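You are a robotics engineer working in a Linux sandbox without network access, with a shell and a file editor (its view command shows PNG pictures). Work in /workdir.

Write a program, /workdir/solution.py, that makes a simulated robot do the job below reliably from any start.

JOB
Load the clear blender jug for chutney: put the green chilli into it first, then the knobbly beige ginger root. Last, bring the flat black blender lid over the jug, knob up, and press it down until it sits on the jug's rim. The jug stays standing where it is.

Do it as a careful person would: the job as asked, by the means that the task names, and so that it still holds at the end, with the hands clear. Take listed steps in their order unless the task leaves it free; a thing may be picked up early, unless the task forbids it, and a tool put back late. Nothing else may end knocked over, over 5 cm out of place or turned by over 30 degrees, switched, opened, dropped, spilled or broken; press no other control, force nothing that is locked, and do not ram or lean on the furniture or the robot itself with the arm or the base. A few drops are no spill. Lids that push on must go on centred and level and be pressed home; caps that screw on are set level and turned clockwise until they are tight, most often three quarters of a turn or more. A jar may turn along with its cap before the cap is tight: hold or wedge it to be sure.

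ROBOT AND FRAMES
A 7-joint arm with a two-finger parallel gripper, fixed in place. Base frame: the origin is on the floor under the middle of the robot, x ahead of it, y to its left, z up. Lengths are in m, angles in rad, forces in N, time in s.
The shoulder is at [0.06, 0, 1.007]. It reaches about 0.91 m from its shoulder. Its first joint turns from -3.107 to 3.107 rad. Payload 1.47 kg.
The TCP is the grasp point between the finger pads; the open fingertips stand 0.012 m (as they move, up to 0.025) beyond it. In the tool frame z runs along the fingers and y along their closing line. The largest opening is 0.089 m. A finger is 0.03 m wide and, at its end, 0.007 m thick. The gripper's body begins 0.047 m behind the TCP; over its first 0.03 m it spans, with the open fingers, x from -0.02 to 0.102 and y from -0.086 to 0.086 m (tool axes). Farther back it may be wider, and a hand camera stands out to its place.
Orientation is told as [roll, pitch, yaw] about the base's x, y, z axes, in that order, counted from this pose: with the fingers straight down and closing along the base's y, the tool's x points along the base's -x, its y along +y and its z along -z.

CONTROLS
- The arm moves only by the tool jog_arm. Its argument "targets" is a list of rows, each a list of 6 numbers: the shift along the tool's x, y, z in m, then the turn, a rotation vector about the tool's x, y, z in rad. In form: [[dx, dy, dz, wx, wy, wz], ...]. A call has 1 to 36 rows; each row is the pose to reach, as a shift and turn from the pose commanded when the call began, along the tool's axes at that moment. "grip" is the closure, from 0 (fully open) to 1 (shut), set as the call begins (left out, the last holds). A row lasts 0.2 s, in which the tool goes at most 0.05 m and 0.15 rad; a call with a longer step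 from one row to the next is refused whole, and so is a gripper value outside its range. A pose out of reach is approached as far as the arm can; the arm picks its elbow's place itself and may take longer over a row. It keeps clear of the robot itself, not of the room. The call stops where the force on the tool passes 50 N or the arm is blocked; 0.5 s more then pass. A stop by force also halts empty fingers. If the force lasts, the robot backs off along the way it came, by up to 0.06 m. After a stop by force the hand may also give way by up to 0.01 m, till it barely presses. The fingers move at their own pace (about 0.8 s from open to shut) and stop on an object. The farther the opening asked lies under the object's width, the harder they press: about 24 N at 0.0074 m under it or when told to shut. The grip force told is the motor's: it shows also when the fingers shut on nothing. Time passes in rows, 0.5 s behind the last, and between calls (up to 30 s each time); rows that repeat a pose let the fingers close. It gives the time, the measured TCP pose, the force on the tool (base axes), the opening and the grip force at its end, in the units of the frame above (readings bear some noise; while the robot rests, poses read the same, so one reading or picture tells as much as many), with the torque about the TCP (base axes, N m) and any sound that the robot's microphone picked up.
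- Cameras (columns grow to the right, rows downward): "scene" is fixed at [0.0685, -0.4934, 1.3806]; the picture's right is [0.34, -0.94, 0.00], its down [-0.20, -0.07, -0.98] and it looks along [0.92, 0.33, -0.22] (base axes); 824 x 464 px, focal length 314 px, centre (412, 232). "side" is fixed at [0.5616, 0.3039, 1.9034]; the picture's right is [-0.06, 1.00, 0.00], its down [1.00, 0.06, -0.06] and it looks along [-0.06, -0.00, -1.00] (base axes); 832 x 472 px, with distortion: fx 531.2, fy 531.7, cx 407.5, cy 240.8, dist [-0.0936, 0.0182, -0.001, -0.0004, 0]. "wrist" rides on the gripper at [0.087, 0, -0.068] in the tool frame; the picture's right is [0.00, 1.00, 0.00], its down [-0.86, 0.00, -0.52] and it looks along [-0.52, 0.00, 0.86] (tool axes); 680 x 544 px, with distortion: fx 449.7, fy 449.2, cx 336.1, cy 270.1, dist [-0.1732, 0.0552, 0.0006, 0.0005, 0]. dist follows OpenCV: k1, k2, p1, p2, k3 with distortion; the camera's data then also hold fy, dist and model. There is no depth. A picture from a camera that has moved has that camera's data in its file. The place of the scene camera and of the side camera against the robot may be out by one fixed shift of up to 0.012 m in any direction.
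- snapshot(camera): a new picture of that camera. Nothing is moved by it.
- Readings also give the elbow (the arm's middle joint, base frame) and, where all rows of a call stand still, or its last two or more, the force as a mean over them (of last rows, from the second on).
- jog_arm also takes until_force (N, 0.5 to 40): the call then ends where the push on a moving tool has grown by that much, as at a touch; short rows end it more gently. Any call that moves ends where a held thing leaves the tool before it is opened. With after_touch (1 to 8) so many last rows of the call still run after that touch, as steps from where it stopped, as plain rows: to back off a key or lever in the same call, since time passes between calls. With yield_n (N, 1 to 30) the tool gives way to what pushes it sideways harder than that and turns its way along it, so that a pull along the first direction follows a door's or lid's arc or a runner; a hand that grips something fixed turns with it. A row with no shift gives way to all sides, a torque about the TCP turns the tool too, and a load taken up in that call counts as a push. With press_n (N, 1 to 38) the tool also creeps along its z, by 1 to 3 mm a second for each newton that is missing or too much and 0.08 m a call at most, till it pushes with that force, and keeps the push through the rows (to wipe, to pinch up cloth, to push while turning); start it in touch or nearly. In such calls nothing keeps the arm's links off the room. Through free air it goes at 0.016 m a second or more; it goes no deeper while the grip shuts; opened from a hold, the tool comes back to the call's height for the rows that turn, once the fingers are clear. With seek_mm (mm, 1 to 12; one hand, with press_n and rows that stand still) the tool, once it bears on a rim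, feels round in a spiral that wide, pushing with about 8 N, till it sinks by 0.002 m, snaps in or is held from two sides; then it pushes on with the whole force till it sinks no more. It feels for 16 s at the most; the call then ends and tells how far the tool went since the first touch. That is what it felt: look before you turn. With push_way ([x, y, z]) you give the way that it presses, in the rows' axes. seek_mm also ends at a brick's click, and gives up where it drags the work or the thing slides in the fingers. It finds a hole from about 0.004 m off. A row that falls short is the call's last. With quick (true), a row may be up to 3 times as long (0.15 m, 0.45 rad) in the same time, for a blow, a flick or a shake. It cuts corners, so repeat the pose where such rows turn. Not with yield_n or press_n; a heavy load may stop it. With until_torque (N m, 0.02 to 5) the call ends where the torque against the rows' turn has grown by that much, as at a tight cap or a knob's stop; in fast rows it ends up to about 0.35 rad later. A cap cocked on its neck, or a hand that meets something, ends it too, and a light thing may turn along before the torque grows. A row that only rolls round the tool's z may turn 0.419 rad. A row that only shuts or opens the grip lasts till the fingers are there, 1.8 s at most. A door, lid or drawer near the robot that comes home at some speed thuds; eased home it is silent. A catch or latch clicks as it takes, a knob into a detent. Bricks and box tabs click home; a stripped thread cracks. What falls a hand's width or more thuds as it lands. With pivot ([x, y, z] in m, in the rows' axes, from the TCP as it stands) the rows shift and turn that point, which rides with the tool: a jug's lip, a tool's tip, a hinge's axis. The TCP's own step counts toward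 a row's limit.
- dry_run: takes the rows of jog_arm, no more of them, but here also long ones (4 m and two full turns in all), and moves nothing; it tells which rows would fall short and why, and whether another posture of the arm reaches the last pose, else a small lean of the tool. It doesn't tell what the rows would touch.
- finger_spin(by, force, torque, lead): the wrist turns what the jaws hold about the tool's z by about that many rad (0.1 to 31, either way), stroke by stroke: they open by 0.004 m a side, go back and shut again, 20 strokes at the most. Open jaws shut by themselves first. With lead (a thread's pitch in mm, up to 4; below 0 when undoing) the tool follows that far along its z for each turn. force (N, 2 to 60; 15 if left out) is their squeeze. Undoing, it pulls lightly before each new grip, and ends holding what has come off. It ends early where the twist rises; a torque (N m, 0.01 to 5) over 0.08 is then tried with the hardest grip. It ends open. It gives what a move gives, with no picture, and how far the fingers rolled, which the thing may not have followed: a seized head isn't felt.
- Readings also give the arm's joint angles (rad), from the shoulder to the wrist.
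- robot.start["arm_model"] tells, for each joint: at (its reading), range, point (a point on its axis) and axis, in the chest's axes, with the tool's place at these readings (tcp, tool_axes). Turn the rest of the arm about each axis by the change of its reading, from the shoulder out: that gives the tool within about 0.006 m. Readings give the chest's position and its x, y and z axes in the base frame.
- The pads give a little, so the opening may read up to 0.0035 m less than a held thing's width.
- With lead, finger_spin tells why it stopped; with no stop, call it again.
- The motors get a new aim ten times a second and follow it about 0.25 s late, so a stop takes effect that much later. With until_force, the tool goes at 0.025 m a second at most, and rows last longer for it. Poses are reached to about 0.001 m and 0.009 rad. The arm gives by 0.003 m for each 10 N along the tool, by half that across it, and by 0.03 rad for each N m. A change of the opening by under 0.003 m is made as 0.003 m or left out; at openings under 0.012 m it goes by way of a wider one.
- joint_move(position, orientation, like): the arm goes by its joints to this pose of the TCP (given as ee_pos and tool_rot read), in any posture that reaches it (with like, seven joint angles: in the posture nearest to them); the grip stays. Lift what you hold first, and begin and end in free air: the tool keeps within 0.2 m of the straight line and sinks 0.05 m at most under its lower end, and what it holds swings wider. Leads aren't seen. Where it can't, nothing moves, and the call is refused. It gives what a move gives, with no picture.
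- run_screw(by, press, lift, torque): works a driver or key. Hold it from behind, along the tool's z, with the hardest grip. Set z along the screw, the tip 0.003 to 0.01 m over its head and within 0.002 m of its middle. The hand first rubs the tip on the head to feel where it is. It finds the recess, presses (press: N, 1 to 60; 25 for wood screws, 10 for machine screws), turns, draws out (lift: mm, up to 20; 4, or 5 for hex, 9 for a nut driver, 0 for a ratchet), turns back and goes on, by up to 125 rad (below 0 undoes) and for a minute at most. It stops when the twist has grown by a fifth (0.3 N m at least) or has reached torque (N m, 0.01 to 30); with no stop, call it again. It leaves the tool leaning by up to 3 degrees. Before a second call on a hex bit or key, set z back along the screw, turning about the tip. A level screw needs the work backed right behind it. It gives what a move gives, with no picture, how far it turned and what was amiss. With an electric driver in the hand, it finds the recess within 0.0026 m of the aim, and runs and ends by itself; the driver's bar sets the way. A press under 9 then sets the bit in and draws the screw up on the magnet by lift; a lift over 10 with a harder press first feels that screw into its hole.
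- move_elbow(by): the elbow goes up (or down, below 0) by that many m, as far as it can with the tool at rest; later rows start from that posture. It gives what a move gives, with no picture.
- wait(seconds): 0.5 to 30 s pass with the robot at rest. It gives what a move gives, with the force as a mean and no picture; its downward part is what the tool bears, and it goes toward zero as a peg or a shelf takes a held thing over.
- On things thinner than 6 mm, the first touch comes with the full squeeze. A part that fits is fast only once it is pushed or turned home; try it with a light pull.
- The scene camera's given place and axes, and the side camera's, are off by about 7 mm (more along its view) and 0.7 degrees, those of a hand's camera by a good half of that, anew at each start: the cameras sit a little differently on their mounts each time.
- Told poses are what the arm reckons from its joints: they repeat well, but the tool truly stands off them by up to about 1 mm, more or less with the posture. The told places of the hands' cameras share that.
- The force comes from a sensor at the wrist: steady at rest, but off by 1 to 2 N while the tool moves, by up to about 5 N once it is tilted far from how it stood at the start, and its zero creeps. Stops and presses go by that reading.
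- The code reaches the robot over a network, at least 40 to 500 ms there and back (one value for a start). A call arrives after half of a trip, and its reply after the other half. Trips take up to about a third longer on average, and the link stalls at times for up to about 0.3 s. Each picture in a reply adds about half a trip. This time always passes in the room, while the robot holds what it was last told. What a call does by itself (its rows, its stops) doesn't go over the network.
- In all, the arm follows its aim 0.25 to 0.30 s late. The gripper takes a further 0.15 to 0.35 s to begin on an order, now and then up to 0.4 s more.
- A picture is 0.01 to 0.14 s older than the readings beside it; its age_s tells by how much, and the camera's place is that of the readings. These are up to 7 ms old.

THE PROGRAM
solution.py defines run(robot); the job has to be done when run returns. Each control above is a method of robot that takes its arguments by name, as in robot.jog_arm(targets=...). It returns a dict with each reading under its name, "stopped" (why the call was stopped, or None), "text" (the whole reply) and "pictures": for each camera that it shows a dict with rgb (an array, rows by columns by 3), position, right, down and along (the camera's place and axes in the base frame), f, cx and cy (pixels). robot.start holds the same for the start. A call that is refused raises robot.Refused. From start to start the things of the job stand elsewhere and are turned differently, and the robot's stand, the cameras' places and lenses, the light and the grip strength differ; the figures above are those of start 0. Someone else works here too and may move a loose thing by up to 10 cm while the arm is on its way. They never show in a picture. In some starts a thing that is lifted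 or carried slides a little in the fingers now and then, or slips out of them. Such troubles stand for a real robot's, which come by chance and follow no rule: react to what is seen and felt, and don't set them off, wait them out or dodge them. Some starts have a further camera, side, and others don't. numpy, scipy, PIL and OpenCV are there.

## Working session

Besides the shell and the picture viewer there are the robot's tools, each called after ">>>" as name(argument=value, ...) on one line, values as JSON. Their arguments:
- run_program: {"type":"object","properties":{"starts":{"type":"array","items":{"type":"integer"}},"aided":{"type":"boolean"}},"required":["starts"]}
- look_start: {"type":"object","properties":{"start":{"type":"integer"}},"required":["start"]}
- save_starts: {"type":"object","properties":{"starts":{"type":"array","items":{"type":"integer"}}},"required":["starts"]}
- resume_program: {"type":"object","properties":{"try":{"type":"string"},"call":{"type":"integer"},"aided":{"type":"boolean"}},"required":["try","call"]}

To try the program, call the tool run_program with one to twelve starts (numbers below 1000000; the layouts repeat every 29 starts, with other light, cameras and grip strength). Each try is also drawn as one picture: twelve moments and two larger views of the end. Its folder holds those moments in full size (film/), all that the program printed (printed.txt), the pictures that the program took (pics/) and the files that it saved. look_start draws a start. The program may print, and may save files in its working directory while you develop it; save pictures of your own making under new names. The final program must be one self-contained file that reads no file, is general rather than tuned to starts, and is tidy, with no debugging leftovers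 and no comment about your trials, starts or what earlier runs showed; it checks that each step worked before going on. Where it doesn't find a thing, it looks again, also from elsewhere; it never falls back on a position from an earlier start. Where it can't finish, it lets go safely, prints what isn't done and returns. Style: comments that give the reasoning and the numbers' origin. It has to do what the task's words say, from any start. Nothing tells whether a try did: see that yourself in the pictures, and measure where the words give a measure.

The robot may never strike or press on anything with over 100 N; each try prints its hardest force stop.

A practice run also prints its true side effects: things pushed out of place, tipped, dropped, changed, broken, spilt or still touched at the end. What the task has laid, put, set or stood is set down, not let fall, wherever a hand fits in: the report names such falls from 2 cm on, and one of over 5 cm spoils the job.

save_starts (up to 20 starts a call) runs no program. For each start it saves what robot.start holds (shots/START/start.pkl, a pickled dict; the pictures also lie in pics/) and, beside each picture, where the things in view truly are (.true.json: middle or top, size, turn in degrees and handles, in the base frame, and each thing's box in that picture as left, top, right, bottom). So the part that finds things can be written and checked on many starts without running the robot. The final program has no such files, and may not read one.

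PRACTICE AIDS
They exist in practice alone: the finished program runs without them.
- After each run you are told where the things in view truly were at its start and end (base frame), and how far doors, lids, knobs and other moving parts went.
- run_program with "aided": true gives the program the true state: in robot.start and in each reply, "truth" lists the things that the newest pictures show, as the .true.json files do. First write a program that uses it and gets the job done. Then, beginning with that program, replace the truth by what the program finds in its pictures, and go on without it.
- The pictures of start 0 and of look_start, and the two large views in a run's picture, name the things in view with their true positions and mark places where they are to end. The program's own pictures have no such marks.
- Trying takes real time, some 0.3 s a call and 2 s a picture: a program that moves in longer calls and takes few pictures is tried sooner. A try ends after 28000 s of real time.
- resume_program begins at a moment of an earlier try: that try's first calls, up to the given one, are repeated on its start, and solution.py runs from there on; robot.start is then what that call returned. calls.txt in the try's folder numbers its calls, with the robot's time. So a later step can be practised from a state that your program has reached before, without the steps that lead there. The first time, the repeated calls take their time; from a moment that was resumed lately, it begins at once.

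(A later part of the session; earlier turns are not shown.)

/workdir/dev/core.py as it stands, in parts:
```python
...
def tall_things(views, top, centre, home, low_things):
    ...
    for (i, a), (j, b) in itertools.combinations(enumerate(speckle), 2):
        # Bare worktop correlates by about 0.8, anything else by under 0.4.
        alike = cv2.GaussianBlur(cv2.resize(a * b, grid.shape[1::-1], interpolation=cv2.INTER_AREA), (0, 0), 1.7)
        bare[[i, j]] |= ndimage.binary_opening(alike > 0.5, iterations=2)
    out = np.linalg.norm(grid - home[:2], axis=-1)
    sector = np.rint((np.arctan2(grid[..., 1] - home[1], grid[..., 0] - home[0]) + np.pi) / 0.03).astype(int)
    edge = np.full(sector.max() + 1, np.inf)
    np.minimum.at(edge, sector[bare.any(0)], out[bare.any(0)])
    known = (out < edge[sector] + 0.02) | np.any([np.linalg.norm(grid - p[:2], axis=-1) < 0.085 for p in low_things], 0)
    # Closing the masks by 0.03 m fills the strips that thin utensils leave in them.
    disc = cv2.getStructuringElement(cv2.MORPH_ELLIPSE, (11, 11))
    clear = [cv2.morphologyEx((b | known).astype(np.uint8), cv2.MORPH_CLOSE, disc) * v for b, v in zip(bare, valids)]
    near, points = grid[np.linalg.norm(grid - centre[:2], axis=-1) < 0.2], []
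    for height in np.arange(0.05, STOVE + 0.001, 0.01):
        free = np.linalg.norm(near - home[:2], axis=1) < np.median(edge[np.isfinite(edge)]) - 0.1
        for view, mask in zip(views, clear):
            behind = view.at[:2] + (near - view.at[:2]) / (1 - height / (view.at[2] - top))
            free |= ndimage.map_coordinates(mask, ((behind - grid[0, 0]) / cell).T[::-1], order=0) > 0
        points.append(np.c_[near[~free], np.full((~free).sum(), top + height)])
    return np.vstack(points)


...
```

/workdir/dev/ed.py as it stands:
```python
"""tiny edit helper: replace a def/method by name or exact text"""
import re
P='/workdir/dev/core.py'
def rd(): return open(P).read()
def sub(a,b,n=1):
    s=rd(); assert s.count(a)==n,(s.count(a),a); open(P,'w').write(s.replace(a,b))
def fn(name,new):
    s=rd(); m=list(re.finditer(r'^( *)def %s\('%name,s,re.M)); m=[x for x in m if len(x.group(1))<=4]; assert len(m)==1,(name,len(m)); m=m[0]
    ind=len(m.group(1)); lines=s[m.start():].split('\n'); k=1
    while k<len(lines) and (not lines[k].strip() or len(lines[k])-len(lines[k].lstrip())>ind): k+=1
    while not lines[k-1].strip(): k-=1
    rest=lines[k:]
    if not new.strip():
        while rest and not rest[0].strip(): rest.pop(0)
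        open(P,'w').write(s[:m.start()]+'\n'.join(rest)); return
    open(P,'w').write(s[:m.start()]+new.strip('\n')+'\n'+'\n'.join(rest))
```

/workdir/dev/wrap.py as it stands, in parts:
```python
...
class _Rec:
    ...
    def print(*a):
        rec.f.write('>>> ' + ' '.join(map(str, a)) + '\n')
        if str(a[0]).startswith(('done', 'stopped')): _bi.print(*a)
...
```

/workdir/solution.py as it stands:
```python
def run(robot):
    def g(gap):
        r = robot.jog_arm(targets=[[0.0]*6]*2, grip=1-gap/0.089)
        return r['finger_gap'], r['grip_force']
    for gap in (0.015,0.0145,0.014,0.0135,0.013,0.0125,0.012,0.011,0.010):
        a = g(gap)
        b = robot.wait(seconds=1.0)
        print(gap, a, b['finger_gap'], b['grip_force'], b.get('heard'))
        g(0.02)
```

View /workdir/v/a2.png

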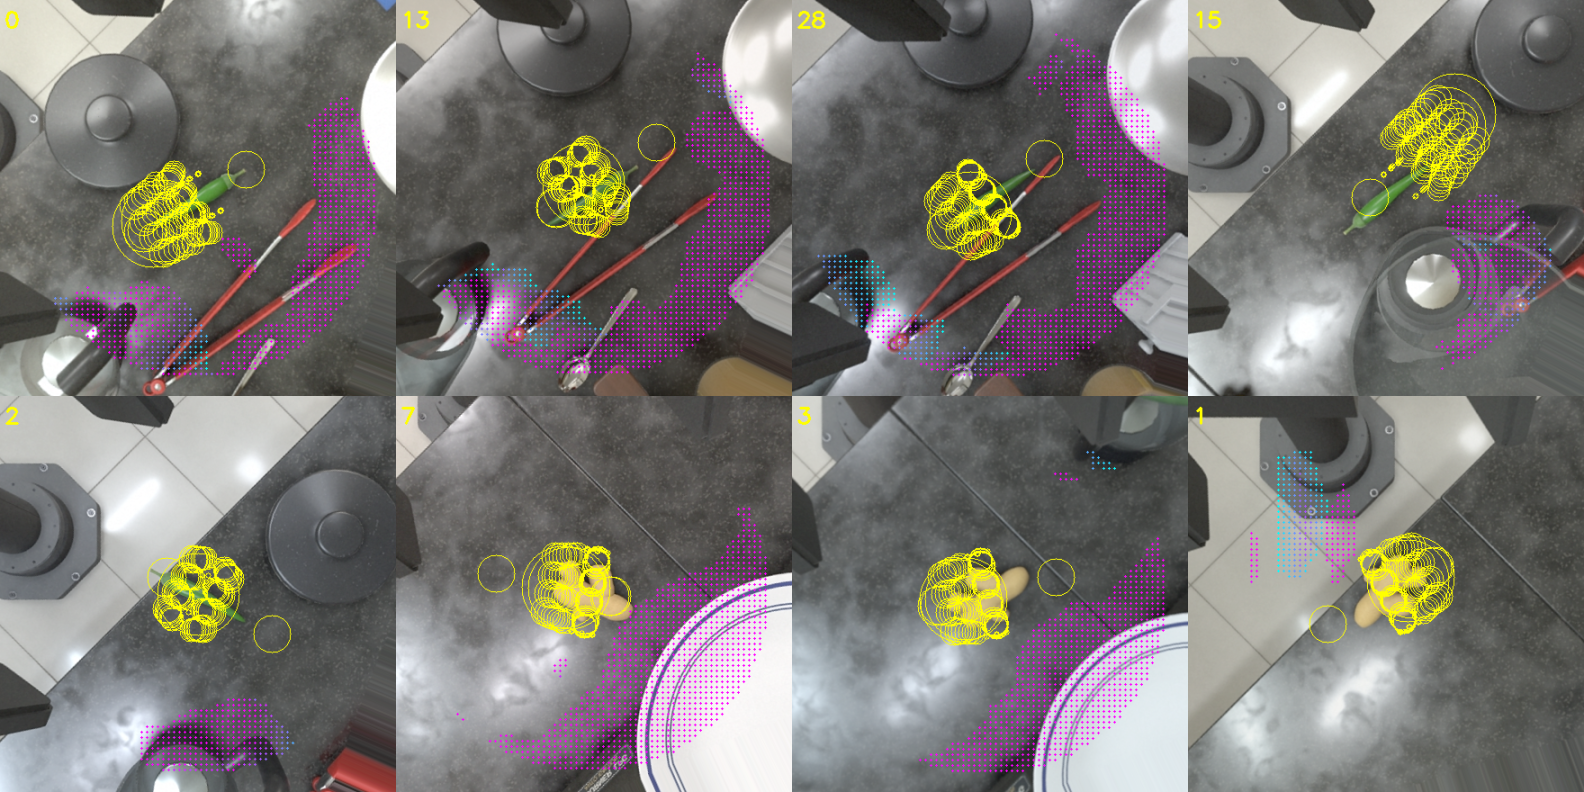

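```bash
cd /workdir/dev; cat > e2.py <<'E'
from ed import *
sub('''    known = (out < edge[sector] + 0.02) | np.any(''','''    floor, apart = out < edge[sector] + 0.02, np.linalg.norm(grid - centre[:2], axis=-1)
    known = floor | np.any(''')
sub('''grid[np.linalg.norm(grid - centre[:2], axis=-1) < 0.2], []''','''grid[(apart < 0.2) & ~floor], []''')
sub('''        free = np.linalg.norm(near - home[:2], axis=1) < np.median(edge[np.isfinite(edge)]) - 0.1
''','''        free = np.zeros(len(near), bool)
''')
E
python3 e2.py; cd ..; cat dev/core.py dev/wrap.py > solution.py
```

```text
(no output)
```

>>> run_program(starts=[0,3,7,13,15,28], aided=true)

```text
start 0: the program ran to its end; ended at 172 s after 94 calls; force stops 0; side effects: none; picture: runs/016_start0/film.png
truly, at the start (base frame, m): chilli middle [0.745, 0.221, 0.81], turned -31.0 degrees; blender jug middle [0.626, 0.379, 0.903], turned -45.0 degrees; ginger root middle [0.441, 0.494, 0.814], turned 120.0 degrees; blender lid middle [0.651, 0.137, 0.819], turned 133.0 degrees
truly, at the end (base frame, m): chilli middle [0.609, 0.407, 0.852], turned 57.0 degrees; blender jug middle [0.626, 0.379, 0.903], turned -45.0 degrees; ginger root middle [0.618, 0.385, 0.851], turned 44.0 degrees; blender lid middle [0.608, 0.396, 1.012], turned 155.0 degrees; right burner knob middle [0.645, 0.611, 0.881], turned to 0.0 degrees (shut 0.0, open 170.0); tongs middle [0.806, 0.347, 0.815], turned -42.0 degrees; oil spoon middle [0.788, 0.435, 0.807], turned 127.0 degrees
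truly, parts that move: right burner knob turns from 0 (shut) to 170 (open) degrees: 0 at the start, 0 to 0 on the way, 0 at the end; top right drawers drawer slides from 0 (shut) to 475 (open) mm: 0 at the start, 0 to 0 on the way, 0 at the end; spice rack drawer slides from 0 (shut) to 70 (open) mm: 0 at the start, 0 to 0 on the way, 0 at the end; right pot cupboard door turns from 0 (shut) to 108 (open) degrees: 0 at the start, 0 to 0 on the way, 0 at the end; middle burner knob turns from 0 (shut) to 170 (open) degrees: 0 at the start, 0 to 0 on the way, 0 at the end; left pot cupboard door turns from 0 (shut) to 108 (open) degrees: 0 at the start, 0 to 0 on the way, 0 at the end; second right drawers drawer slides from 0 (shut) to 475 (open) mm: 0 at the start, 0 to 0 on the way, 0 at the end
done: the chilli and the ginger are in the jug and its lid is on

start 3: the program ran to its end; ended at 203 s after 124 calls; force stops 0; side effects: mixer lid was not pressed home; picture: runs/016_start3/film.png
truly, at the start (base frame, m): chilli middle [0.619, 0.282, 0.81], turned 143.0 degrees; blender jug middle [0.447, 0.398, 0.903], turned 133.0 degrees; ginger root middle [0.314, 0.58, 0.814], turned 141.0 degrees; blender lid middle [0.633, 0.117, 0.819], turned -48.0 degrees
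truly, at the end (base frame, m): chilli middle [0.469, 0.393, 0.851], turned -156.0 degrees; blender jug middle [0.447, 0.398, 0.903], turned 133.0 degrees; ginger root middle [0.462, 0.364, 0.849], turned 164.0 degrees; blender lid middle [0.606, 0.14, 0.819], turned -43.0 degrees; right burner knob middle [0.574, 0.54, 0.881], turned to 0.0 degrees (shut 0.0, open 170.0)
truly, parts that move: right burner knob turns from 0 (shut) to 170 (open) degrees: 0 at the start, 0 to 0 on the way, 0 at the end; middle burner knob turns from 0 (shut) to 170 (open) degrees: 0 at the start, 0 to 0 on the way, 0 at the end; spice rack drawer slides from 0 (shut) to 70 (open) mm: 0 at the start, 0 to 0 on the way, 0 at the end; left burner knob turns from 0 (shut) to 170 (open) degrees: 0 at the start, 0 to 0 on the way, 0 at the end; top right drawers drawer slides from 0 (shut) to 475 (open) mm: 0 at the start, 0 to 0 on the way, 0 at the end; right pot cupboard door turns from 0 (shut) to 108 (open) degrees: 0 at the start, 0 to 0 on the way, 0 at the end
stopped, because the lid couldn't be seated on the jug; not done: press the lid onto the jug

start 7: the program ran to its end; ended at 283 s after 158 calls; force stops 0; side effects: none; picture: runs/016_start7/film.png
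truly, at the start (base frame, m): chilli middle [0.462, 0.26, 0.81], turned 139.0 degrees; blender jug middle [0.59, 0.343, 0.903], turned -45.0 degrees; ginger root middle [0.35, 0.649, 0.814], turned -160.0 degrees; blender lid middle [0.667, 0.083, 0.819], turned 165.0 degrees
truly, at the end (base frame, m): chilli middle [0.586, 0.359, 0.851], turned -146.0 degrees; blender jug middle [0.59, 0.343, 0.903], turned -45.0 degrees; ginger root middle [0.551, 0.347, 0.88], turned 13.0 degrees; blender lid middle [0.571, 0.361, 1.012], turned -164.0 degrees; right burner knob middle [0.61, 0.575, 0.881], turned to 0.0 degrees (shut 0.0, open 170.0); tongs middle [0.771, 0.311, 0.815], turned -42.0 degrees; oil spoon middle [0.753, 0.4, 0.807], turned 127.0 degrees
truly, parts that move: right burner knob turns from 0 (shut) to 170 (open) degrees: 0 at the start, 0 to 0 on the way, 0 at the end; middle burner knob turns from 0 (shut) to 170 (open) degrees: 0 at the start, 0 to 0 on the way, 0 at the end; left pot cupboard door turns from 0 (shut) to 108 (open) degrees: 0 at the start, 0 to 0 on the way, 0 at the end; right pot cupboard door turns from 0 (shut) to 108 (open) degrees: 0 at the start, 0 to 0 on the way, 0 at the end; left burner knob turns from 0 (shut) to 170 (open) degrees: 0 at the start, 0 to 0 on the way, 0 at the end; top right drawers drawer slides from 0 (shut) to 475 (open) mm: 0 at the start, 0 to 0 on the way, 0 at the end; second right drawers drawer slides from 0 (shut) to 475 (open) mm: 0 at the start, 0 to 0 on the way, 0 at the end
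done: the chilli and the ginger are in the jug and its lid is on

start 13: the program ran to its end; ended at 155 s after 90 calls; force stops 0; side effects: none; picture: runs/016_start13/film.png
truly, at the start (base frame, m): chilli middle [0.711, 0.275, 0.81], turned -33.0 degrees; blender jug middle [0.555, 0.379, 0.903], turned -45.0 degrees; ginger root middle [0.224, 0.663, 0.814], turned 170.0 degrees; blender lid middle [0.68, 0.089, 0.819], turned 68.0 degrees
truly, at the end (base frame, m): chilli middle [0.548, 0.4, 0.854], turned 52.0 degrees; blender jug middle [0.555, 0.379, 0.903], turned -45.0 degrees; ginger root middle [0.532, 0.388, 0.86], turned 174.0 degrees; blender lid middle [0.535, 0.396, 1.012], turned 100.0 degrees; right burner knob middle [0.574, 0.611, 0.881], turned to 0.0 degrees (shut 0.0, open 170.0); tongs middle [0.735, 0.347, 0.815], turned -42.0 degrees; oil spoon middle [0.718, 0.435, 0.807], turned 127.0 degrees
truly, parts that move: right burner knob turns from 0 (shut) to 170 (open) degrees: 0 at the start, 0 to 0 on the way, 0 at the end; spice rack drawer slides from 0 (shut) to 70 (open) mm: 0 at the start, 0 to 0 on the way, 0 at the end; top right drawers drawer slides from 0 (shut) to 475 (open) mm: 0 at the start, 0 to 0 on the way, 0 at the end; middle burner knob turns from 0 (shut) to 170 (open) degrees: 0 at the start, 0 to 0 on the way, 0 at the end; left burner knob turns from 0 (shut) to 170 (open) degrees: 0 at the start, 0 to 0 on the way, 0 at the end; second right drawers drawer slides from 0 (shut) to 475 (open) mm: 0 at the start, 0 to 0 on the way, 0 at the end; right pot cupboard door turns from 0 (shut) to 108 (open) degrees: 0 at the start, 0 to 0 on the way, 0 at the end; kitchen scale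 tare button slides from 0 (shut) to 2 (open) mm: -0 at the start, -0 to -0 on the way, -0 at the end
done: the chilli and the ginger are in the jug and its lid is on

start 15: the program ran to its end; ended at 231 s after 115 calls; force stops 0; side effects: none; picture: runs/016_start15/film.png
truly, at the start (base frame, m): chilli middle [0.558, 0.237, 0.81], turned 141.0 degrees; blender jug middle [0.626, 0.308, 0.903], turned -45.0 degrees; ginger root middle [0.377, 0.503, 0.814], turned -86.0 degrees; blender lid middle [0.725, 0.07, 0.819], turned -9.0 degrees
truly, at the end (base frame, m): chilli middle [0.617, 0.348, 0.855], turned -175.0 degrees; blender jug middle [0.626, 0.308, 0.903], turned -45.0 degrees; ginger root middle [0.599, 0.329, 0.856], turned -149.0 degrees; blender lid middle [0.609, 0.327, 1.012], turned -13.0 degrees; right burner knob middle [0.645, 0.54, 0.881], turned to 0.0 degrees (shut 0.0, open 170.0); tongs middle [0.806, 0.276, 0.815], turned -42.0 degrees; oil spoon middle [0.788, 0.364, 0.807], turned 127.0 degrees
truly, parts that move: right burner knob turns from 0 (shut) to 170 (open) degrees: 0 at the start, 0 to 0 on the way, 0 at the end; middle burner knob turns from 0 (shut) to 170 (open) degrees: 0 at the start, 0 to 0 on the way, 0 at the end; right pot cupboard door turns from 0 (shut) to 108 (open) degrees: 0 at the start, 0 to 0 on the way, 0 at the end; left pot cupboard door turns from 0 (shut) to 108 (open) degrees: 0 at the start, 0 to 0 on the way, 0 at the end; left burner knob turns from 0 (shut) to 170 (open) degrees: 0 at the start, 0 to 0 on the way, 0 at the end; top right drawers drawer slides from 0 (shut) to 475 (open) mm: 0 at the start, 0 to 0 on the way, 0 at the end; spice rack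 drawer slides from 0 (shut) to 70 (open) mm: 0 at the start, 0 to 0 on the way, 0 at the end
done: the chilli and the ginger are in the jug and its lid is on

start 28: the program ran to its end; ended at 177 s after 100 calls; force stops 0; side effects: none; picture: runs/016_start28/film.png
truly, at the start (base frame, m): chilli middle [0.762, 0.163, 0.81], turned 145.0 degrees; blender jug middle [0.59, 0.272, 0.903], turned -45.0 degrees; ginger root middle [0.368, 0.464, 0.814], turned 115.0 degrees; blender lid middle [0.735, -0.033, 0.819], turned 5.0 degrees
truly, at the end (base frame, m): chilli middle [0.575, 0.301, 0.851], turned -129.0 degrees; blender jug middle [0.59, 0.272, 0.903], turned -45.0 degrees; ginger root middle [0.555, 0.3, 0.853], turned 49.0 degrees; blender lid middle [0.573, 0.291, 1.012], turned 38.0 degrees; right burner knob middle [0.61, 0.505, 0.881], turned to 0.0 degrees (shut 0.0, open 170.0); tongs middle [0.775, 0.246, 0.815], turned -41.0 degrees; oil spoon middle [0.753, 0.329, 0.807], turned 127.0 degrees
truly, parts that move: right burner knob turns from 0 (shut) to 170 (open) degrees: 0 at the start, 0 to 0 on the way, 0 at the end; middle burner knob turns from 0 (shut) to 170 (open) degrees: 0 at the start, 0 to 0 on the way, 0 at the end; spice rack drawer slides from 0 (shut) to 70 (open) mm: 0 at the start, 0 to 0 on the way, 0 at the end; top right drawers drawer slides from 0 (shut) to 475 (open) mm: 0 at the start, 0 to 0 on the way, 0 at the end; left burner knob turns from 0 (shut) to 170 (open) degrees: 0 at the start, 0 to 0 on the way, 0 at the end; left pot cupboard door turns from 0 (shut) to 108 (open) degrees: 0 at the start, 0 to 0 on the way, 0 at the end; right pot cupboard door turns from 0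 (shut) to 108 (open) degrees: 0 at the start, 0 to 0 on the way, 0 at the end
done: the chilli and the ginger are in the jug and its lid is on
```

```bash
cd /workdir; for s in 0 3 7 13 15 28; do echo "== $s"; grep '>>>' runs/016_start$s/log.txt | cut -c5-150 | head -30; done;  sed -n 66,112p runs/016_start3/log.txt | cut -c1-190 | sed 's/chi\[.*jug/jug/; s/gin\[[^ ]* //; s/jog_ {.targets.: //'
```

```text
== 0
grasp [ 0.744  0.223  0.831  0.     0.3   -0.549] 0.0407 0.0207 0.0
the chilli is in the jug
grasp [0.439 0.498 0.821 0.    0.    2.233] 0.0885 0.0685 0.0
the ginger is in the jug
the lid isn't where it was
lid touch True -0.0020460551303267405
held lid [0.7032 0.1107 0.8018] [-0.011  0.017  1.   ] 0.74 [-0.0149 -0.0001  0.0485]
held lid [0.6088 0.3984 1.0194] [ 0.01  -0.007  1.   ] 0.77 [-0.0135 -0.0012  0.0475]
lid stop True [-0.00017404  0.00019175  0.001965  ]
pressed [-1.74041598e-04  9.17488112e-05  1.86500023e-03] [-2.9, -2.2, 14.7]
lid on jug [0.0007 0.0003 0.0018] [ 0.01 -0.03  1.  ] 0.74
the lid sits on the jug's rim
done: the chilli and the ginger are in the jug and its lid is on
== 3
grasp [ 0.617  0.281  0.827  0.     0.    -0.656] 0.0408 0.0208 0.0
the chilli is in the jug
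grasp [ 0.31   0.58   0.823  0.     0.15  -0.235] 0.0851 0.0651 0.0
the ginger isn't where it was
grasp [ 0.336  0.646  0.831 -0.2    0.75  -0.296] 0.087 0.067 0.0
the ginger is in the jug
lid touch True -0.0021944737674765014
held lid [0.6322 0.1145 0.8007] [0.003 0.008 1.   ] 0.8 [-0.0042  0.0005  0.0487]
a move was stopped: stopped in row 12: the held thing left the tool; the commanded pose is now the measured one
lid on jug [ 0.0002  0.0001 -0.0168] [-0.046 -0.145  0.988] 0.48
no pose for the hand is both clear and within reach
lid on jug [ 0.0001 -0.0004 -0.0166] [-0.063 -0.142  0.988] 0.46
no pose for the hand is both clear and within reach
lid on jug [ 0.0003  0.0003 -0.0166] [-0.055 -0.15   0.987] 0.46
no pose for the hand is both clear and within reach
lid on jug [ 0.0001 -0.0001 -0.0168] [-0.06  -0.146  0.987] 0.46
no pose for the hand is both clear and within reach
lid on jug [ 0.      0.0002 -0.017 ] [-0.02  -0.146  0.989] 0.43
no pose for the hand is both clear and within reach
lid on jug [ 0.     -0.     -0.0167] [-0.053 -0.15   0.987] 0.47
no pose for the hand is both clear and within reach
lid on jug [ 0.0003 -0.0001 -0.0168] [-0.052 -0.129  0.99 ] 0.46
no pose for the hand is both clear and within reach
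lid on jug [ 0.0004  0.0001 -0.0169] [-0.04  -0.144  0.989] 0.45
stopped, because the lid couldn't be seated on the jug; not done: press the lid onto the jug
== 7
grasp [ 0.459  0.262  0.828  0.     0.15  -0.732] 0.0402 0.0202 0.0
the chilli is in the jug
the jug may have been moved
the jug may have been moved
the jug may have been moved
grasp [ 0.345  0.648  0.822  0.    -0.15   3.339] 0.0874 0.0674 0.0
the ginger isn't where it was
the jug may have been moved
the jug may have been moved
grasp [ 0.345  0.727  0.832  0.2   -0.45   3.194] 0.0888 0.0688 0.0
a move was stopped: stopped in row 25: the held thing left the tool; the commanded pose is now the measured one
grasp [0.464 0.588 0.83  0.1   0.45  1.992] 0.0659 0.0579 0.0
the ginger is in the jug
lid touch True -0.001381465501959056
held lid [0.6671 0.0819 0.8006] [0.008 0.016 1.   ] 0.79 [-0.0045  0.0007  0.0491]
held lid [0.5728 0.3602 1.0173] [0.016 0.006 1.   ] 0.78 [-0.0042  0.0009  0.0483]
lid stop True [0.00026381 0.0004156  0.00204414]
pressed [0.00016381 0.0004156  0.00194414] [-0.4, -1.8, 13.9]
lid on jug [-0.0002  0.0006  0.0012] [ 0.006 -0.021  1.   ] 0.75
the lid sits on the jug's rim
done: the chilli and the ginger are in the jug and its lid is on
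== 13
grasp [ 0.708  0.272  0.829 -0.1    0.    -0.594] 0.028 0.02 0.0
the chilli is in the jug
grasp [ 0.22   0.661  0.821  0.     0.    -0.017] 0.0869 0.0669 0.0
the ginger is in the jug
lid touch True -0.0017650959989528037
held lid [0.68   0.0878 0.8037] [-0.001 -0.     1.   ] 0.8 [-0.003   0.0013  0.0465]
held lid [0.5332 0.3917 1.0179] [0.012 0.008 1.   ] 0.8 [-0.0034  0.0012  0.0473]
lid stop True [-0.00024561  0.0002432   0.00233047]
pressed [-0.00044561  0.0002432   0.00233047] [0.1, -1.3, 13.9]
the arm fell short of a pose
lid on jug [-0.0004  0.0009  0.0018] [-0.005 -0.006  1.   ] 0.77
the lid sits on the jug's rim
done: the chilli and the ginger are in the jug and its lid is on
== 15
grasp [0.582 0.213 0.833 0.1   0.45  2.454] 0.0347 0.0147 0.0
no pose for the hand is both clear and within reach
grasp [ 0.567  0.203  0.834 -0.2   -0.3   -0.534] 0.0344 0.0144 0.0
the chilli is in the jug
grasp [0.376 0.498 0.821 0.    0.    1.778] 0.0882 0.0682 0.0
the ginger is in the jug
the lid isn't where it was
lid touch True -0.0024231670836148966
held lid [0.7033 0.1439 0.8013] [0.004 0.007 1.   ] 0.77 [-0.0095  0.0008  0.0488]
held lid [0.6075 0.3249 1.0175] [0.01  0.013 1.   ] 0.76 [-0.0102  0.0014  0.0487]
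lid stop True [-4.04736795e-05  8.59376978e-05  3.40969338e-04]
pressed [5.95263205e-05 8.59376978e-05 3.40969338e-04] [-2.7, 0.6, 13.6]
lid on jug [0.0012 0.0019 0.0009] [ 0.003 -0.001  1.   ] 0.76
the lid sits on the jug's rim
done: the chilli and the ginger are in the jug and its lid is on
== 28
grasp [ 0.758  0.165  0.829  0.     0.15  -0.622] 0.0396 0.0196 0.0065
the fingers didn't come down on both sides of the chilli
grasp [ 0.762  0.164  0.829  0.     0.15  -0.625] 0.0281 0.0201 0.0
the chilli is in the jug
grasp [0.365 0.468 0.821 0.    0.    2.141] 0.0878 0.0678 0.0
the ginger is in the jug
lid touch True -0.002150914615549837
held lid [ 0.7366 -0.0326  0.803 ] [ 0.005 -0.004  1.   ] 0.77 [-0.0025 -0.0002  0.0467]
held lid [0.571  0.2896 1.0147] [0.022 0.009 1.   ] 0.75 [-0.0051  0.0003  0.0478]
lid stop True [ 0.00040158 -0.00010018  0.0010186 ]
pressed [ 0.00030158 -0.00020018  0.0010186 ] [-3.2, -0.4, 13.3]
lid on jug [0.0002 0.0009 0.0029] [ 0.02  -0.028  0.999] 0.74
the lid sits on the jug's rim
done: the chilli and the ginger are in the jug and its lid is on
61 3} 117.8 [0.3013,0.6464,0.8671] [-0.192,0.747,2.845] F[0.0,0.0,-0.6] gap 0.0636 q[1.9,1.0,-0.8,1.3,-0.2,0.9,1.8]   
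62 dry_ {'targets': 11} every row is in reach 
63 34} 125.5 [0.4517,0.3725,1.0846] [-0.007,0.098,-2.393] F[0.0,-0.3,-0.5] gap 0.0636 q[1.4,0.2,-0.8,1.6,0.1,1.3,-0.1]   
64 2} 126.5 [0.4501,0.3724,1.0843] [0.002,0.1,-2.384] F[-0.1,0.0,-0.7] gap 0.0636 q[1.4,0.2,-0.8,1.6,0.1,1.3,-0.1]   
65 snap   jug[0.447,0.398,0.903]/133.0/0 lid[0.633,0.117,0.819]/-48.0/0
66 18,'until_force': 3.5} 131.1 [0.4508,0.373,1.0129] [0.0,0.108,-2.393] F[0.0,-0.4,-0.8] gap 0.0636 q[1.5,0.2,-0.8,1.8,0.1,1.1,-0.1]   
67 1,'grip': 0.10561797752808977} 132.3 [0.4507,0.3731,1.013] [0.0,0.108,-2.393] F[0.2,-0.6,0.0] gap 0.0796 q[1.5,0.2,-0.8,1.8,0.1,1.1,-0.1]   
68 3} 133.6 [0.4503,0.3726,1.0855] [0.002,0.098,-2.393] F[0.0,-0.1,0.0] gap 0.0796 q[1.5,0.2,-0.8,1.6,0.1,1.4,-0.1]   
69 1,'grip': 0.0} 134.8 [0.4503,0.3726,1.0852] [0.003,0.098,-2.387] F[0.0,0.0,0.1] gap 0.0884 q[1.5,0.2,-0.8,1.6,0.1,1.4,-0.1]   
70 5} 136.5 [0.4309,0.3472,1.1393] [0.0,0.489,-2.389] F[0.2,0.4,0.0] gap 0.0884 q[1.5,-0.3,-0.7,2.0,-0.3,0.9,0.2]   
71 snap   jug[0.447,0.398,0.903]/133.0/0 lid[0.633,0.117,0.819]/-48.0/0
>>> the ginger is in the jug
72 9} 139.4 [0.587,0.1052,1.0993] [0.004,0.483,-2.941] F[-0.1,-0.4,-0.1] gap 0.0884 q[1.3,-0.3,-1.0,2.0,-0.4,0.9,0.3]   
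73 snap   jug[0.447,0.398,0.903]/133.0/0 lid[0.633,0.117,0.819]/-48.0/0
74 dry_ {'targets': 4} every row is in reach 
75 1,'grip': 0.2359550561797752} 142.0 [0.5868,0.1055,1.0993] [0.004,0.483,-2.941] F[0.1,-0.2,-0.2] gap 0.0676 q[1.3,-0.3,-1.0,2.0,-0.4,0.9,0.3]   
76 7} 144.1 [0.6317,0.1152,0.9012] [-0.001,0.094,-2.943] F[-0.6,0.3,0.3] gap 0.0676 q[1.0,0.6,-1.0,1.8,0.6,1.0,-0.4]   
77 snap   jug[0.447,0.398,0.903]/133.0/0 lid[0.633,0.117,0.819]/-48.0/0
78 2} 145.3 [0.6306,0.1149,0.8672] [-0.002,0.105,-2.943] F[0.1,0.3,0.2] gap 0.0676 q[1.0,0.6,-0.9,1.8,0.6,0.9,-0.4]   
79 17,'until_force': 3.5} 149.7 [0.6313,0.115,0.8452] [0.004,0.1,-2.943] F[-0.1,-0.2,0.6] gap 0.0676 q[0.9,0.6,-0.9,1.8,0.6,0.9,-0.4] stopped in row 17: the force on the too
>>> lid touch True -0.0021944737674765014
80 2} 150.7 [0.6312,0.1151,0.8494] [0.004,0.1,-2.943] F[-0.1,-0.1,-0.2] gap 0.0676 q[0.9,0.6,-0.9,1.8,0.6,0.9,-0.4]   
81 1,'grip': 1.0} 152.7 [0.6313,0.1151,0.8496] [0.005,0.1,-2.943] F[-0.2,-0.1,0.0] gap 0.0521 q[0.9,0.6,-0.9,1.8,0.6,0.9,-0.4]   
82 snap   jug[0.447,0.398,0.903]/133.0/0 lid[0.633,0.116,0.819]/-48.0/0
>>> held lid [0.6322 0.1145 0.8007] [0.003 0.008 1.   ] 0.8 [-0.0042  0.0005  0.0487]
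83 4} 155.0 [0.6317,0.1149,0.8995] [0.005,0.1,-2.943] F[-0.2,-0.2,-0.7] gap 0.0521 q[1.0,0.6,-0.9,1.8,0.5,1.0,-0.3]   
84 22} 157.8 [0.5716,0.1592,1.0932] [0.001,0.103,-2.812] F[-0.2,0.0,0.1] gap 0.0353 q[1.2,0.2,-1.1,1.6,0.2,1.4,-0.2] stopped in row 12: the held thing left the tool; the com
>>> a move was stopped: stopped in row 12: the held thing left the tool; the commanded pose is now the measured one
85 1,'grip': 0.0} 159.9 [0.5717,0.1592,1.0934] [0.001,0.103,-2.812] F[0.5,0.1,0.0] gap 0.0884 q[1.2,0.2,-1.1,1.6,0.2,1.4,-0.2]   
86 8} 162.2 [0.43,0.3465,1.1493] [0.003,0.48,-2.384] F[0.2,-0.3,0.0] gap 0.0884 q[1.5,-0.3,-0.7,2.0,-0.3,1.0,0.2]   
87 snap   jug[0.447,0.398,0.903]/133.0/0 lid[0.606,0.14,0.819]/-43.0/0
88 5} 164.0 [0.378,0.2969,1.1391] [-0.005,0.923,-2.398] F[0.0,0.2,-0.2] gap 0.0884 q[1.2,-0.8,-0.4,2.6,-0.8,0.5,0.6]   
89 snap   jug[0.447,0.398,0.903]/133.0/0 lid[0.606,0.14,0.819]/-43.0/0
>>> lid on jug [ 0.0002  0.0001 -0.0168] [-0.046 -0.145  0.988] 0.48
>>> no pose for the hand is both clear and within reach
90 1,'grip': 0.0} 166.0 [0.3784,0.2969,1.139] [-0.005,0.922,-2.398] F[0.2,-0.2,0.0] gap 0.0884 q[1.2,-0.8,-0.4,2.6,-0.8,0.5,0.6]   
91 5} 167.7 [0.431,0.3472,1.1503] [0.005,0.485,-2.388] F[0.1,-0.2,-0.1] gap 0.0884 q[1.5,-0.3,-0.7,2.0,-0.3,1.0,0.2]   
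92 snap   jug[0.447,0.398,0.903]/133.0/0 lid[0.606,0.14,0.819]/-43.0/0
93 5} 169.5 [0.3769,0.2964,1.1388] [-0.009,0.921,-2.397] F[0.1,-0.2,-0.2] gap 0.0884 q[1.2,-0.8,-0.4,2.6,-0.8,0.5,0.6]   
94 snap   jug[0.447,0.398,0.903]/133.0/0 lid[0.606,0.14,0.819]/-43.0/0
>>> lid on jug [ 0.0001 -0.0004 -0.0166] [-0.063 -0.142  0.988] 0.46
>>> no pose for the hand is both clear and within reach
95 1,'grip': 0.0} 171.6 [0.3772,0.2965,1.1388] [-0.011,0.92,-2.397] F[0.2,-0.3,-0.3] gap 0.0884 q[1.2,-0.8,-0.4,2.6,-0.8,0.5,0.6]   
96 5} 173.3 [0.4316,0.3462,1.1491] [0.004,0.489,-2.386] F[0.1,0.1,-0.3] gap 0.0884 q[1.6,-0.3,-0.7,2.0,-0.3,1.0,0.2]   
97 snap   jug[0.447,0.398,0.903]/133.0/0 lid[0.606,0.14,0.819]/-43.0/0
98 5} 175.2 [0.3768,0.297,1.1399] [0.0,0.918,-2.395] F[0.2,-0.1,-0.2] gap 0.0884 q[1.2,-0.8,-0.4,2.6,-0.8,0.5,0.6]   
99 snap   jug[0.447,0.398,0.903]/133.0/0 lid[0.606,0.14,0.819]/-43.0/0
```

```bash
cd /workdir; cat > dev/lg.sh <<'E'
#!/bin/bash
# lg.sh run pattern before after [keep]
grep -m${6:-1} -B$3 -A$4 -- "$2" /workdir/runs/$1/log.txt | sed "s/jog_ {.targets.: //; s/'until_force': 3.5/uf/; s/\('grip': [0-9]\.[0-9][0-9]\)[0-9]*/\1/; s/stopped in row \([0-9]*\): the force on the tool changed.*/TOUCH r\1/" | python3 -c "
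import sys,re
keep='$5' or 'chi gin lid jug'
for l in sys.stdin:
    for k in ('chi','gin','lid','jug'):
        if k not in keep: l=re.sub(k+r'\[\S* ?','',l)
    print(l.rstrip()[:200])"
E
chmod +x dev/lg.sh; dev/lg.sh 016_start13 "fell short" 6 3 lid; echo; dev/lg.sh 016_start15 "no pose" 38 12 chi | grep -v "dry_"; echo; dev/lg.sh 016_start28 "didn't come" 10 12 chi; dev/lg.sh 016_start7 "may have" 2 1 gin 5
```

```text
>>> lid stop True [-0.00024561  0.0002432   0.00233047]
82 8,'press_n': 15.0} 146.8 [0.5339,0.3946,1.0431] [-0.003,0.108,-2.45] F[0.1,-1.3,13.9] gap 0.0518 q[3.0,-0.9,-1.6,1.2,-1.0,1.6,0.5]
>>> pressed [-0.00044561  0.0002432   0.00233047] [0.1, -1.3, 13.9]
83 1,'grip': 0.23} 148.4 [0.5338,0.3945,1.0431] [-0.003,0.108,-2.45] F[0.0,0.1,0.8] gap 0.068 q[3.0,-0.9,-1.6,1.3,-1.0,1.6,0.5]
84 3} 149.4 [0.5342,0.3938,1.058] [-0.008,0.101,-2.45] F[0.0,0.1,-0.1] gap 0.068 q[3.1,-0.9,-1.6,1.2,-0.9,1.7,0.5]
85 2} 150.3 [0.5344,0.3933,1.0617] [-0.008,0.101,-2.45] F[0.2,-0.1,0.3] gap 0.068 q[3.1,-0.9,-1.6,1.2,-0.9,1.7,0.4]
>>> the arm fell short of a pose
86 1,'grip': 0.0} 151.7 [0.5343,0.3933,1.0617] [-0.009,0.101,-2.46] F[-0.3,0.0,0.5] gap 0.0889 q[3.1,-0.9,-1.6,1.2,-0.9,1.7,0.5]
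87 5} 153.4 [0.501,0.3647,1.1491] [0.002,0.489,-2.445] F[0.1,0.6,0.0] gap 0.0889 q[2.5,-0.8,-1.2,1.7,-1.0,1.3,0.6]
88 snap   lid[0.535,0.396,1.012]/100.0/0

1 1,'grip': 0.0} 1.0 [0.3138,-0.0648,1.3156] [0.002,0.0,0.002] F[0.0,0.2,0.1] gap 0.0889 q[-0.7,-0.4,0.3,1.3,0.1,2.2,2.7]
2 join  5.1 [0.0215,0.4785,1.2268] [0.005,0.619,-1.491] F[0.0,0.5,0.1] gap 0.0889 q[1.6,-0.4,0.0,1.9,0.0,1.0,-0.0]
3 snap   chi[0.558,0.237,0.81]/141.0/0
4 join  7.2 [0.2115,0.4557,1.2267] [-0.005,0.621,-1.895] F[-0.4,0.1,-0.4] gap 0.0889 q[1.3,-0.4,-0.0,1.9,-0.0,1.0,0.0]
5 snap   chi[0.558,0.237,0.81]/141.0/0
6 join  9.5 [0.3948,0.3438,1.2264] [0.002,0.619,-2.341] F[-0.2,0.1,-0.2] gap 0.0889 q[0.8,-0.4,0.0,1.9,0.0,1.0,-0.0]
7 snap   chi[0.558,0.237,0.81]/141.0/0
8 join  11.6 [0.5109,0.1638,1.2265] [-0.002,0.621,-2.794] F[0.2,-0.3,-0.3] gap 0.0889 q[0.3,-0.4,0.0,1.9,0.0,1.0,-0.0]
9 snap   chi[0.558,0.237,0.81]/141.0/0
10 join  14.4 [0.5376,-0.0478,1.2267] [0.0,0.619,3.044] F[0.2,0.0,-0.4] gap 0.0889 q[-0.1,-0.4,-0.0,1.9,-0.0,1.0,-0.0]
11 snap   chi[0.558,0.237,0.81]/141.0/0
12 14} 19.3 [0.5575,0.1534,1.1423] [-0.002,0.101,1.941] F[0.3,-0.1,-0.3] gap 0.0889 q[-0.0,0.2,0.4,1.3,-0.2,1.7,1.6]
13 snap   chi[0.558,0.237,0.81]/141.0/0
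14 22} 25.1 [0.373,0.2153,1.1419] [-0.002,0.899,-2.544] F[0.2,0.1,-0.2] gap 0.0889 q[0.6,-1.0,-0.0,2.7,-0.1,0.5,0.1]
15 snap   chi[0.558,0.237,0.81]/141.0/0
16 23} 31.1 [0.3514,0.4068,1.1421] [0.0,0.101,-0.693] F[0.0,-0.2,-0.3] gap 0.0889 q[1.4,0.1,-0.6,1.4,0.2,1.6,-1.6]
17 snap   chi[0.558,0.237,0.81]/141.0/0
18 1,'grip': 0.0} 43.1 [0.3513,0.4068,1.1419] [-0.002,0.103,-0.694] F[0.0,-0.1,-0.4] gap 0.0889 q[1.4,0.1,-0.6,1.4,0.2,1.6,-1.6]
19 21} 48.2 [0.5177,0.2178,1.1007] [0.005,0.487,-2.693] F[0.0,0.2,-0.1] gap 0.0889 q[1.0,-0.3,-0.5,2.1,-0.2,0.8,0.2]
20 snap   chi[0.558,0.237,0.81]/141.0/0
>>> grasp [0.582 0.213 0.833 0.1   0.45  2.454] 0.0347 0.0147 0.0
22 1,'grip': 0.61} 52.9 [0.5178,0.2179,1.1009] [0.005,0.487,-2.693] F[-0.2,0.3,0.1] gap 0.0351 q[1.0,-0.3,-0.5,2.1,-0.2,0.8,0.2]
23 24} 58.6 [0.595,0.196,0.8772] [0.103,0.452,-0.688] F[-0.1,0.1,-0.3] gap 0.0351 q[0.8,0.7,-0.8,1.5,0.9,1.5,-2.6]
24 snap   chi[0.558,0.237,0.81]/141.0/0
25 17,uf} 63.4 [0.583,0.2121,0.8322] [0.103,0.45,-0.688] F[-0.2,-0.1,-0.1] gap 0.0351 q[0.8,0.8,-0.8,1.6,0.9,1.4,-2.7]
26 snap   chi[0.558,0.237,0.81]/141.0/0
27 1,'grip': 0.86} 65.4 [0.583,0.2122,0.8325] [0.098,0.451,-0.691] F[-0.1,0.3,-0.3] gap 0.012 q[0.8,0.8,-0.8,1.6,0.9,1.4,-2.7]
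28 1,'grip': 0.90} 67.0 [0.583,0.2121,0.8325] [0.098,0.451,-0.691] F[0.2,0.2,-0.2] gap 0.0104 q[0.8,0.8,-0.8,1.6,0.9,1.4,-2.7]
29 3} 68.5 [0.5955,0.196,0.8779] [0.098,0.451,-0.691] F[-0.2,0.1,-0.4] gap 0.0104 q[0.8,0.7,-0.8,1.5,0.9,1.5,-2.6]
>>> no pose for the hand is both clear and within reach
30 3} 70.0 [0.5829,0.2122,0.8918] [0.098,0.451,-0.691] F[-0.1,0.0,-0.4] gap 0.0104 q[0.8,0.7,-0.8,1.5,0.9,1.5,-2.6]
31 22,uf} 75.4 [0.5833,0.2118,0.8326] [0.098,0.452,-0.691] F[-0.1,-0.1,0.6] gap 0.0104 q[0.8,0.8,-0.8,1.6,0.9,1.4,-2.7] TOUCH r22
32 1,'grip': 0.61} 76.9 [0.5832,0.2118,0.8326] [0.098,0.452,-0.691] F[-0.1,-0.1,0.0] gap 0.0348 q[0.8,0.8,-0.8,1.6,0.9,1.4,-2.7]
33 3} 78.3 [0.5967,0.1945,0.8774] [0.101,0.449,-0.682] F[-0.4,-0.5,-0.6] gap 0.0348 q[0.7,0.7,-0.8,1.5,0.9,1.5,-2.6]
34 1,'grip': 0.0} 80.2 [0.5967,0.1945,0.8773] [0.101,0.449,-0.682] F[-0.5,-0.4,-0.3] gap 0.0889 q[0.7,0.7,-0.8,1.5,0.9,1.5,-2.6]
35 23} 85.7 [0.5686,0.3035,1.1398] [0.0,0.485,-2.609] F[-0.2,0.2,0.1] gap 0.0889 q[1.9,0.2,-1.5,1.7,0.4,1.0,-0.2]
36 snap   chi[0.548,0.223,0.809]/149.0/136
37 1,'grip': 0.0} 87.3 [0.5688,0.303,1.1399] [0.0,0.485,-2.609] F[0.0,0.1,0.0] gap 0.0889 q[1.9,0.2,-1.5,1.7,0.4,1.0,-0.2]
38 4} 89.0 [0.5161,0.2174,1.1009] [0.001,0.485,-2.693] F[-0.3,0.1,-0.4] gap 0.0889 q[2.5,0.5,-2.2,2.1,0.6,0.9,-0.4]
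39 snap   chi[0.548,0.223,0.809]/149.0/136
>>> grasp [ 0.567  0.203  0.834 -0.2   -0.3   -0.534] 0.0344 0.0144 0.0

>>> grasp [ 0.758  0.165  0.829  0.     0.15  -0.622] 0.0396 0.0196 0.0065
22 1,'grip': 0.55} 46.8 [0.7187,0.1557,1.0992] [0.0,0.482,-2.911] F[0.7,-0.3,1.2] gap 0.04 q[1.0,0.5,-1.0,1.4,0.6,1.0,-0.3]
23 11} 49.6 [0.7522,0.1701,0.8774] [0.003,0.15,2.524] F[0.4,0.0,0.3] gap 0.04 q[0.7,1.1,-0.9,0.9,0.7,1.3,0.6]
24 snap   chi[0.762,0.163,0.81]/145.0/0
25 1,'grip': 0.84} 51.1 [0.7522,0.1703,0.8777] [0.002,0.15,2.524] F[0.3,0.2,0.3] gap 0.0141 q[0.7,1.1,-0.9,0.9,0.7,1.3,0.6]
26 11,uf} 53.9 [0.7585,0.1655,0.8467] [0.002,0.15,2.524] F[0.3,0.2,0.5] gap 0.0141 q[0.7,1.1,-0.9,0.9,0.7,1.3,0.6]
27 1,'grip': 0.22} 55.5 [0.7585,0.1652,0.8471] [0.002,0.15,2.524] F[0.1,0.2,0.4] gap 0.0688 q[0.7,1.1,-0.9,0.9,0.7,1.2,0.6]
28 1,'grip': 0.55} 56.8 [0.7584,0.1652,0.847] [0.003,0.15,2.524] F[0.1,0.3,0.3] gap 0.0397 q[0.7,1.1,-0.9,0.9,0.7,1.2,0.6]
29 7,uf} 58.3 [0.7585,0.1651,0.8401] [0.002,0.15,2.524] F[0.1,0.0,0.8] gap 0.0397 q[0.7,1.2,-0.9,0.9,0.7,1.2,0.6] TOUCH r5
30 2} 59.4 [0.7516,0.1695,0.8783] [-0.009,0.152,2.513] F[0.1,0.2,0.1] gap 0.0397 q[0.7,1.1,-0.9,1.0,0.7,1.3,0.6]
>>> the fingers didn't come down on both sides of the chilli
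31 1,'grip': 0.0} 61.0 [0.7516,0.1695,0.8782] [-0.009,0.152,2.513] F[0.2,0.2,0.2] gap 0.0883 q[0.7,1.1,-0.9,1.0,0.7,1.3,0.6]
32 11} 63.9 [0.7181,0.1538,1.0997] [0.0,0.478,-2.91] F[0.6,-0.5,1.2] gap 0.0883 q[1.0,0.5,-1.0,1.4,0.6,1.0,-0.3]
33 snap   chi[0.762,0.163,0.81]/145.0/0
34 dry_ {'targets': 7} every row is in reach
>>> grasp [ 0.762  0.164  0.829  0.     0.15  -0.625] 0.0281 0.0201 0.0
35 1,'grip': 0.68} 67.9 [0.7182,0.154,1.0996] [0.0,0.478,-2.91] F[0.6,-0.4,1.2] gap 0.0275 q[1.0,0.5,-1.0,1.4,0.6,1.0,-0.3]
36 16} 71.8 [0.756,0.1677,0.8776] [-0.002,0.157,2.515] F[0.1,0.1,0.2] gap 0.0275 q[0.7,1.1,-0.9,0.9,0.7,1.3,0.6]
37 snap   chi[0.762,0.163,0.81]/145.0/0
38 17,uf} 75.9 [0.7617,0.1639,0.8292] [0.004,0.15,2.515] F[0.1,0.1,0.3] gap 0.0275 q[0.6,1.2,-0.9,0.9,0.7,1.2,0.6]
39 snap   chi[0.762,0.163,0.81]/145.0/0
40 1,'grip': 0.80} 77.2 [0.7616,0.1639,0.8292] [0.004,0.15,2.515] F[0.0,0.0,0.4] gap 0.0168 q[0.6,1.2,-0.9,0.9,0.7,1.2,0.6]
41 1,'grip': 0.84} 78.6 [0.7616,0.1639,0.8292] [0.004,0.15,2.515] F[0.0,0.2,0.3] gap 0.016 q[0.6,1.2,-0.9,0.9,0.7,1.2,0.6]
41 10} 86.3 [0.3268,0.6059,1.0979] [0.004,0.483,-1.984] F[-0.1,0.2,0.2] gap 0.0888 q[1.0,0.3,0.2,1.5,-0.1,0.9,0.0]
42 snap   gin[0.35,0.649,0.814]/-160.0/0
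>>> the jug may have been moved
43 2} 87.9 [0.327,0.6058,1.0981] [0.004,0.483,-1.986] F[0.0,0.4,0.3] gap 0.0888 q[1.0,0.3,0.2,1.5,-0.1,0.9,0.0]
--
50 12} 98.8 [0.3284,0.6082,1.1003] [0.0,0.489,-1.991] F[-0.1,1.1,0.2] gap 0.0888 q[1.1,0.3,0.0,1.5,-0.0,0.9,0.0]
51 snap   gin[0.35,0.649,0.814]/-160.0/0
>>> the jug may have been moved
52 2} 100.4 [0.3286,0.6081,1.1005] [0.0,0.49,-1.993] F[-0.1,0.7,0.2] gap 0.0888 q[1.1,0.3,0.0,1.5,-0.0,0.9,0.0]
--
59 12} 111.2 [0.327,0.6061,1.0983] [-0.004,0.483,-1.99] F[0.1,0.8,-0.1] gap 0.0888 q[1.2,0.3,-0.0,1.5,0.0,0.9,-0.0]
60 snap   gin[0.35,0.649,0.814]/-160.0/0
>>> the jug may have been moved
61 2} 112.8 [0.327,0.606,1.0983] [-0.004,0.483,-1.99] F[-0.1,0.5,-0.1] gap 0.0888 q[1.2,0.3,-0.0,1.5,0.0,0.9,-0.0]
--
75 24} 139.8 [0.3277,0.6063,1.0988] [-0.002,0.484,-1.992] F[0.2,0.9,-0.3] gap 0.0888 q[1.6,0.3,-0.6,1.5,0.2,0.9,-0.1]
76 snap   gin[0.356,0.73,0.814]/176.0/0
>>> the jug may have been moved
77 2} 141.4 [0.3277,0.6063,1.0987] [-0.002,0.484,-1.992] F[0.2,0.6,-0.3] gap 0.0888 q[1.6,0.3,-0.6,1.5,0.2,0.9,-0.1]
--
84 12} 152.3 [0.3271,0.6072,1.0976] [0.0,0.483,-1.986] F[-0.1,1.1,-0.6] gap 0.0888 q[1.7,0.3,-0.7,1.5,0.3,0.9,-0.2]
85 snap   gin[0.356,0.73,0.814]/176.0/0
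>>> the jug may have been moved
86 2} 153.8 [0.3272,0.6072,1.0978] [-0.001,0.483,-1.986] F[-0.2,0.9,-0.1] gap 0.0888 q[1.7,0.3,-0.7,1.5,0.3,0.9,-0.2]
```

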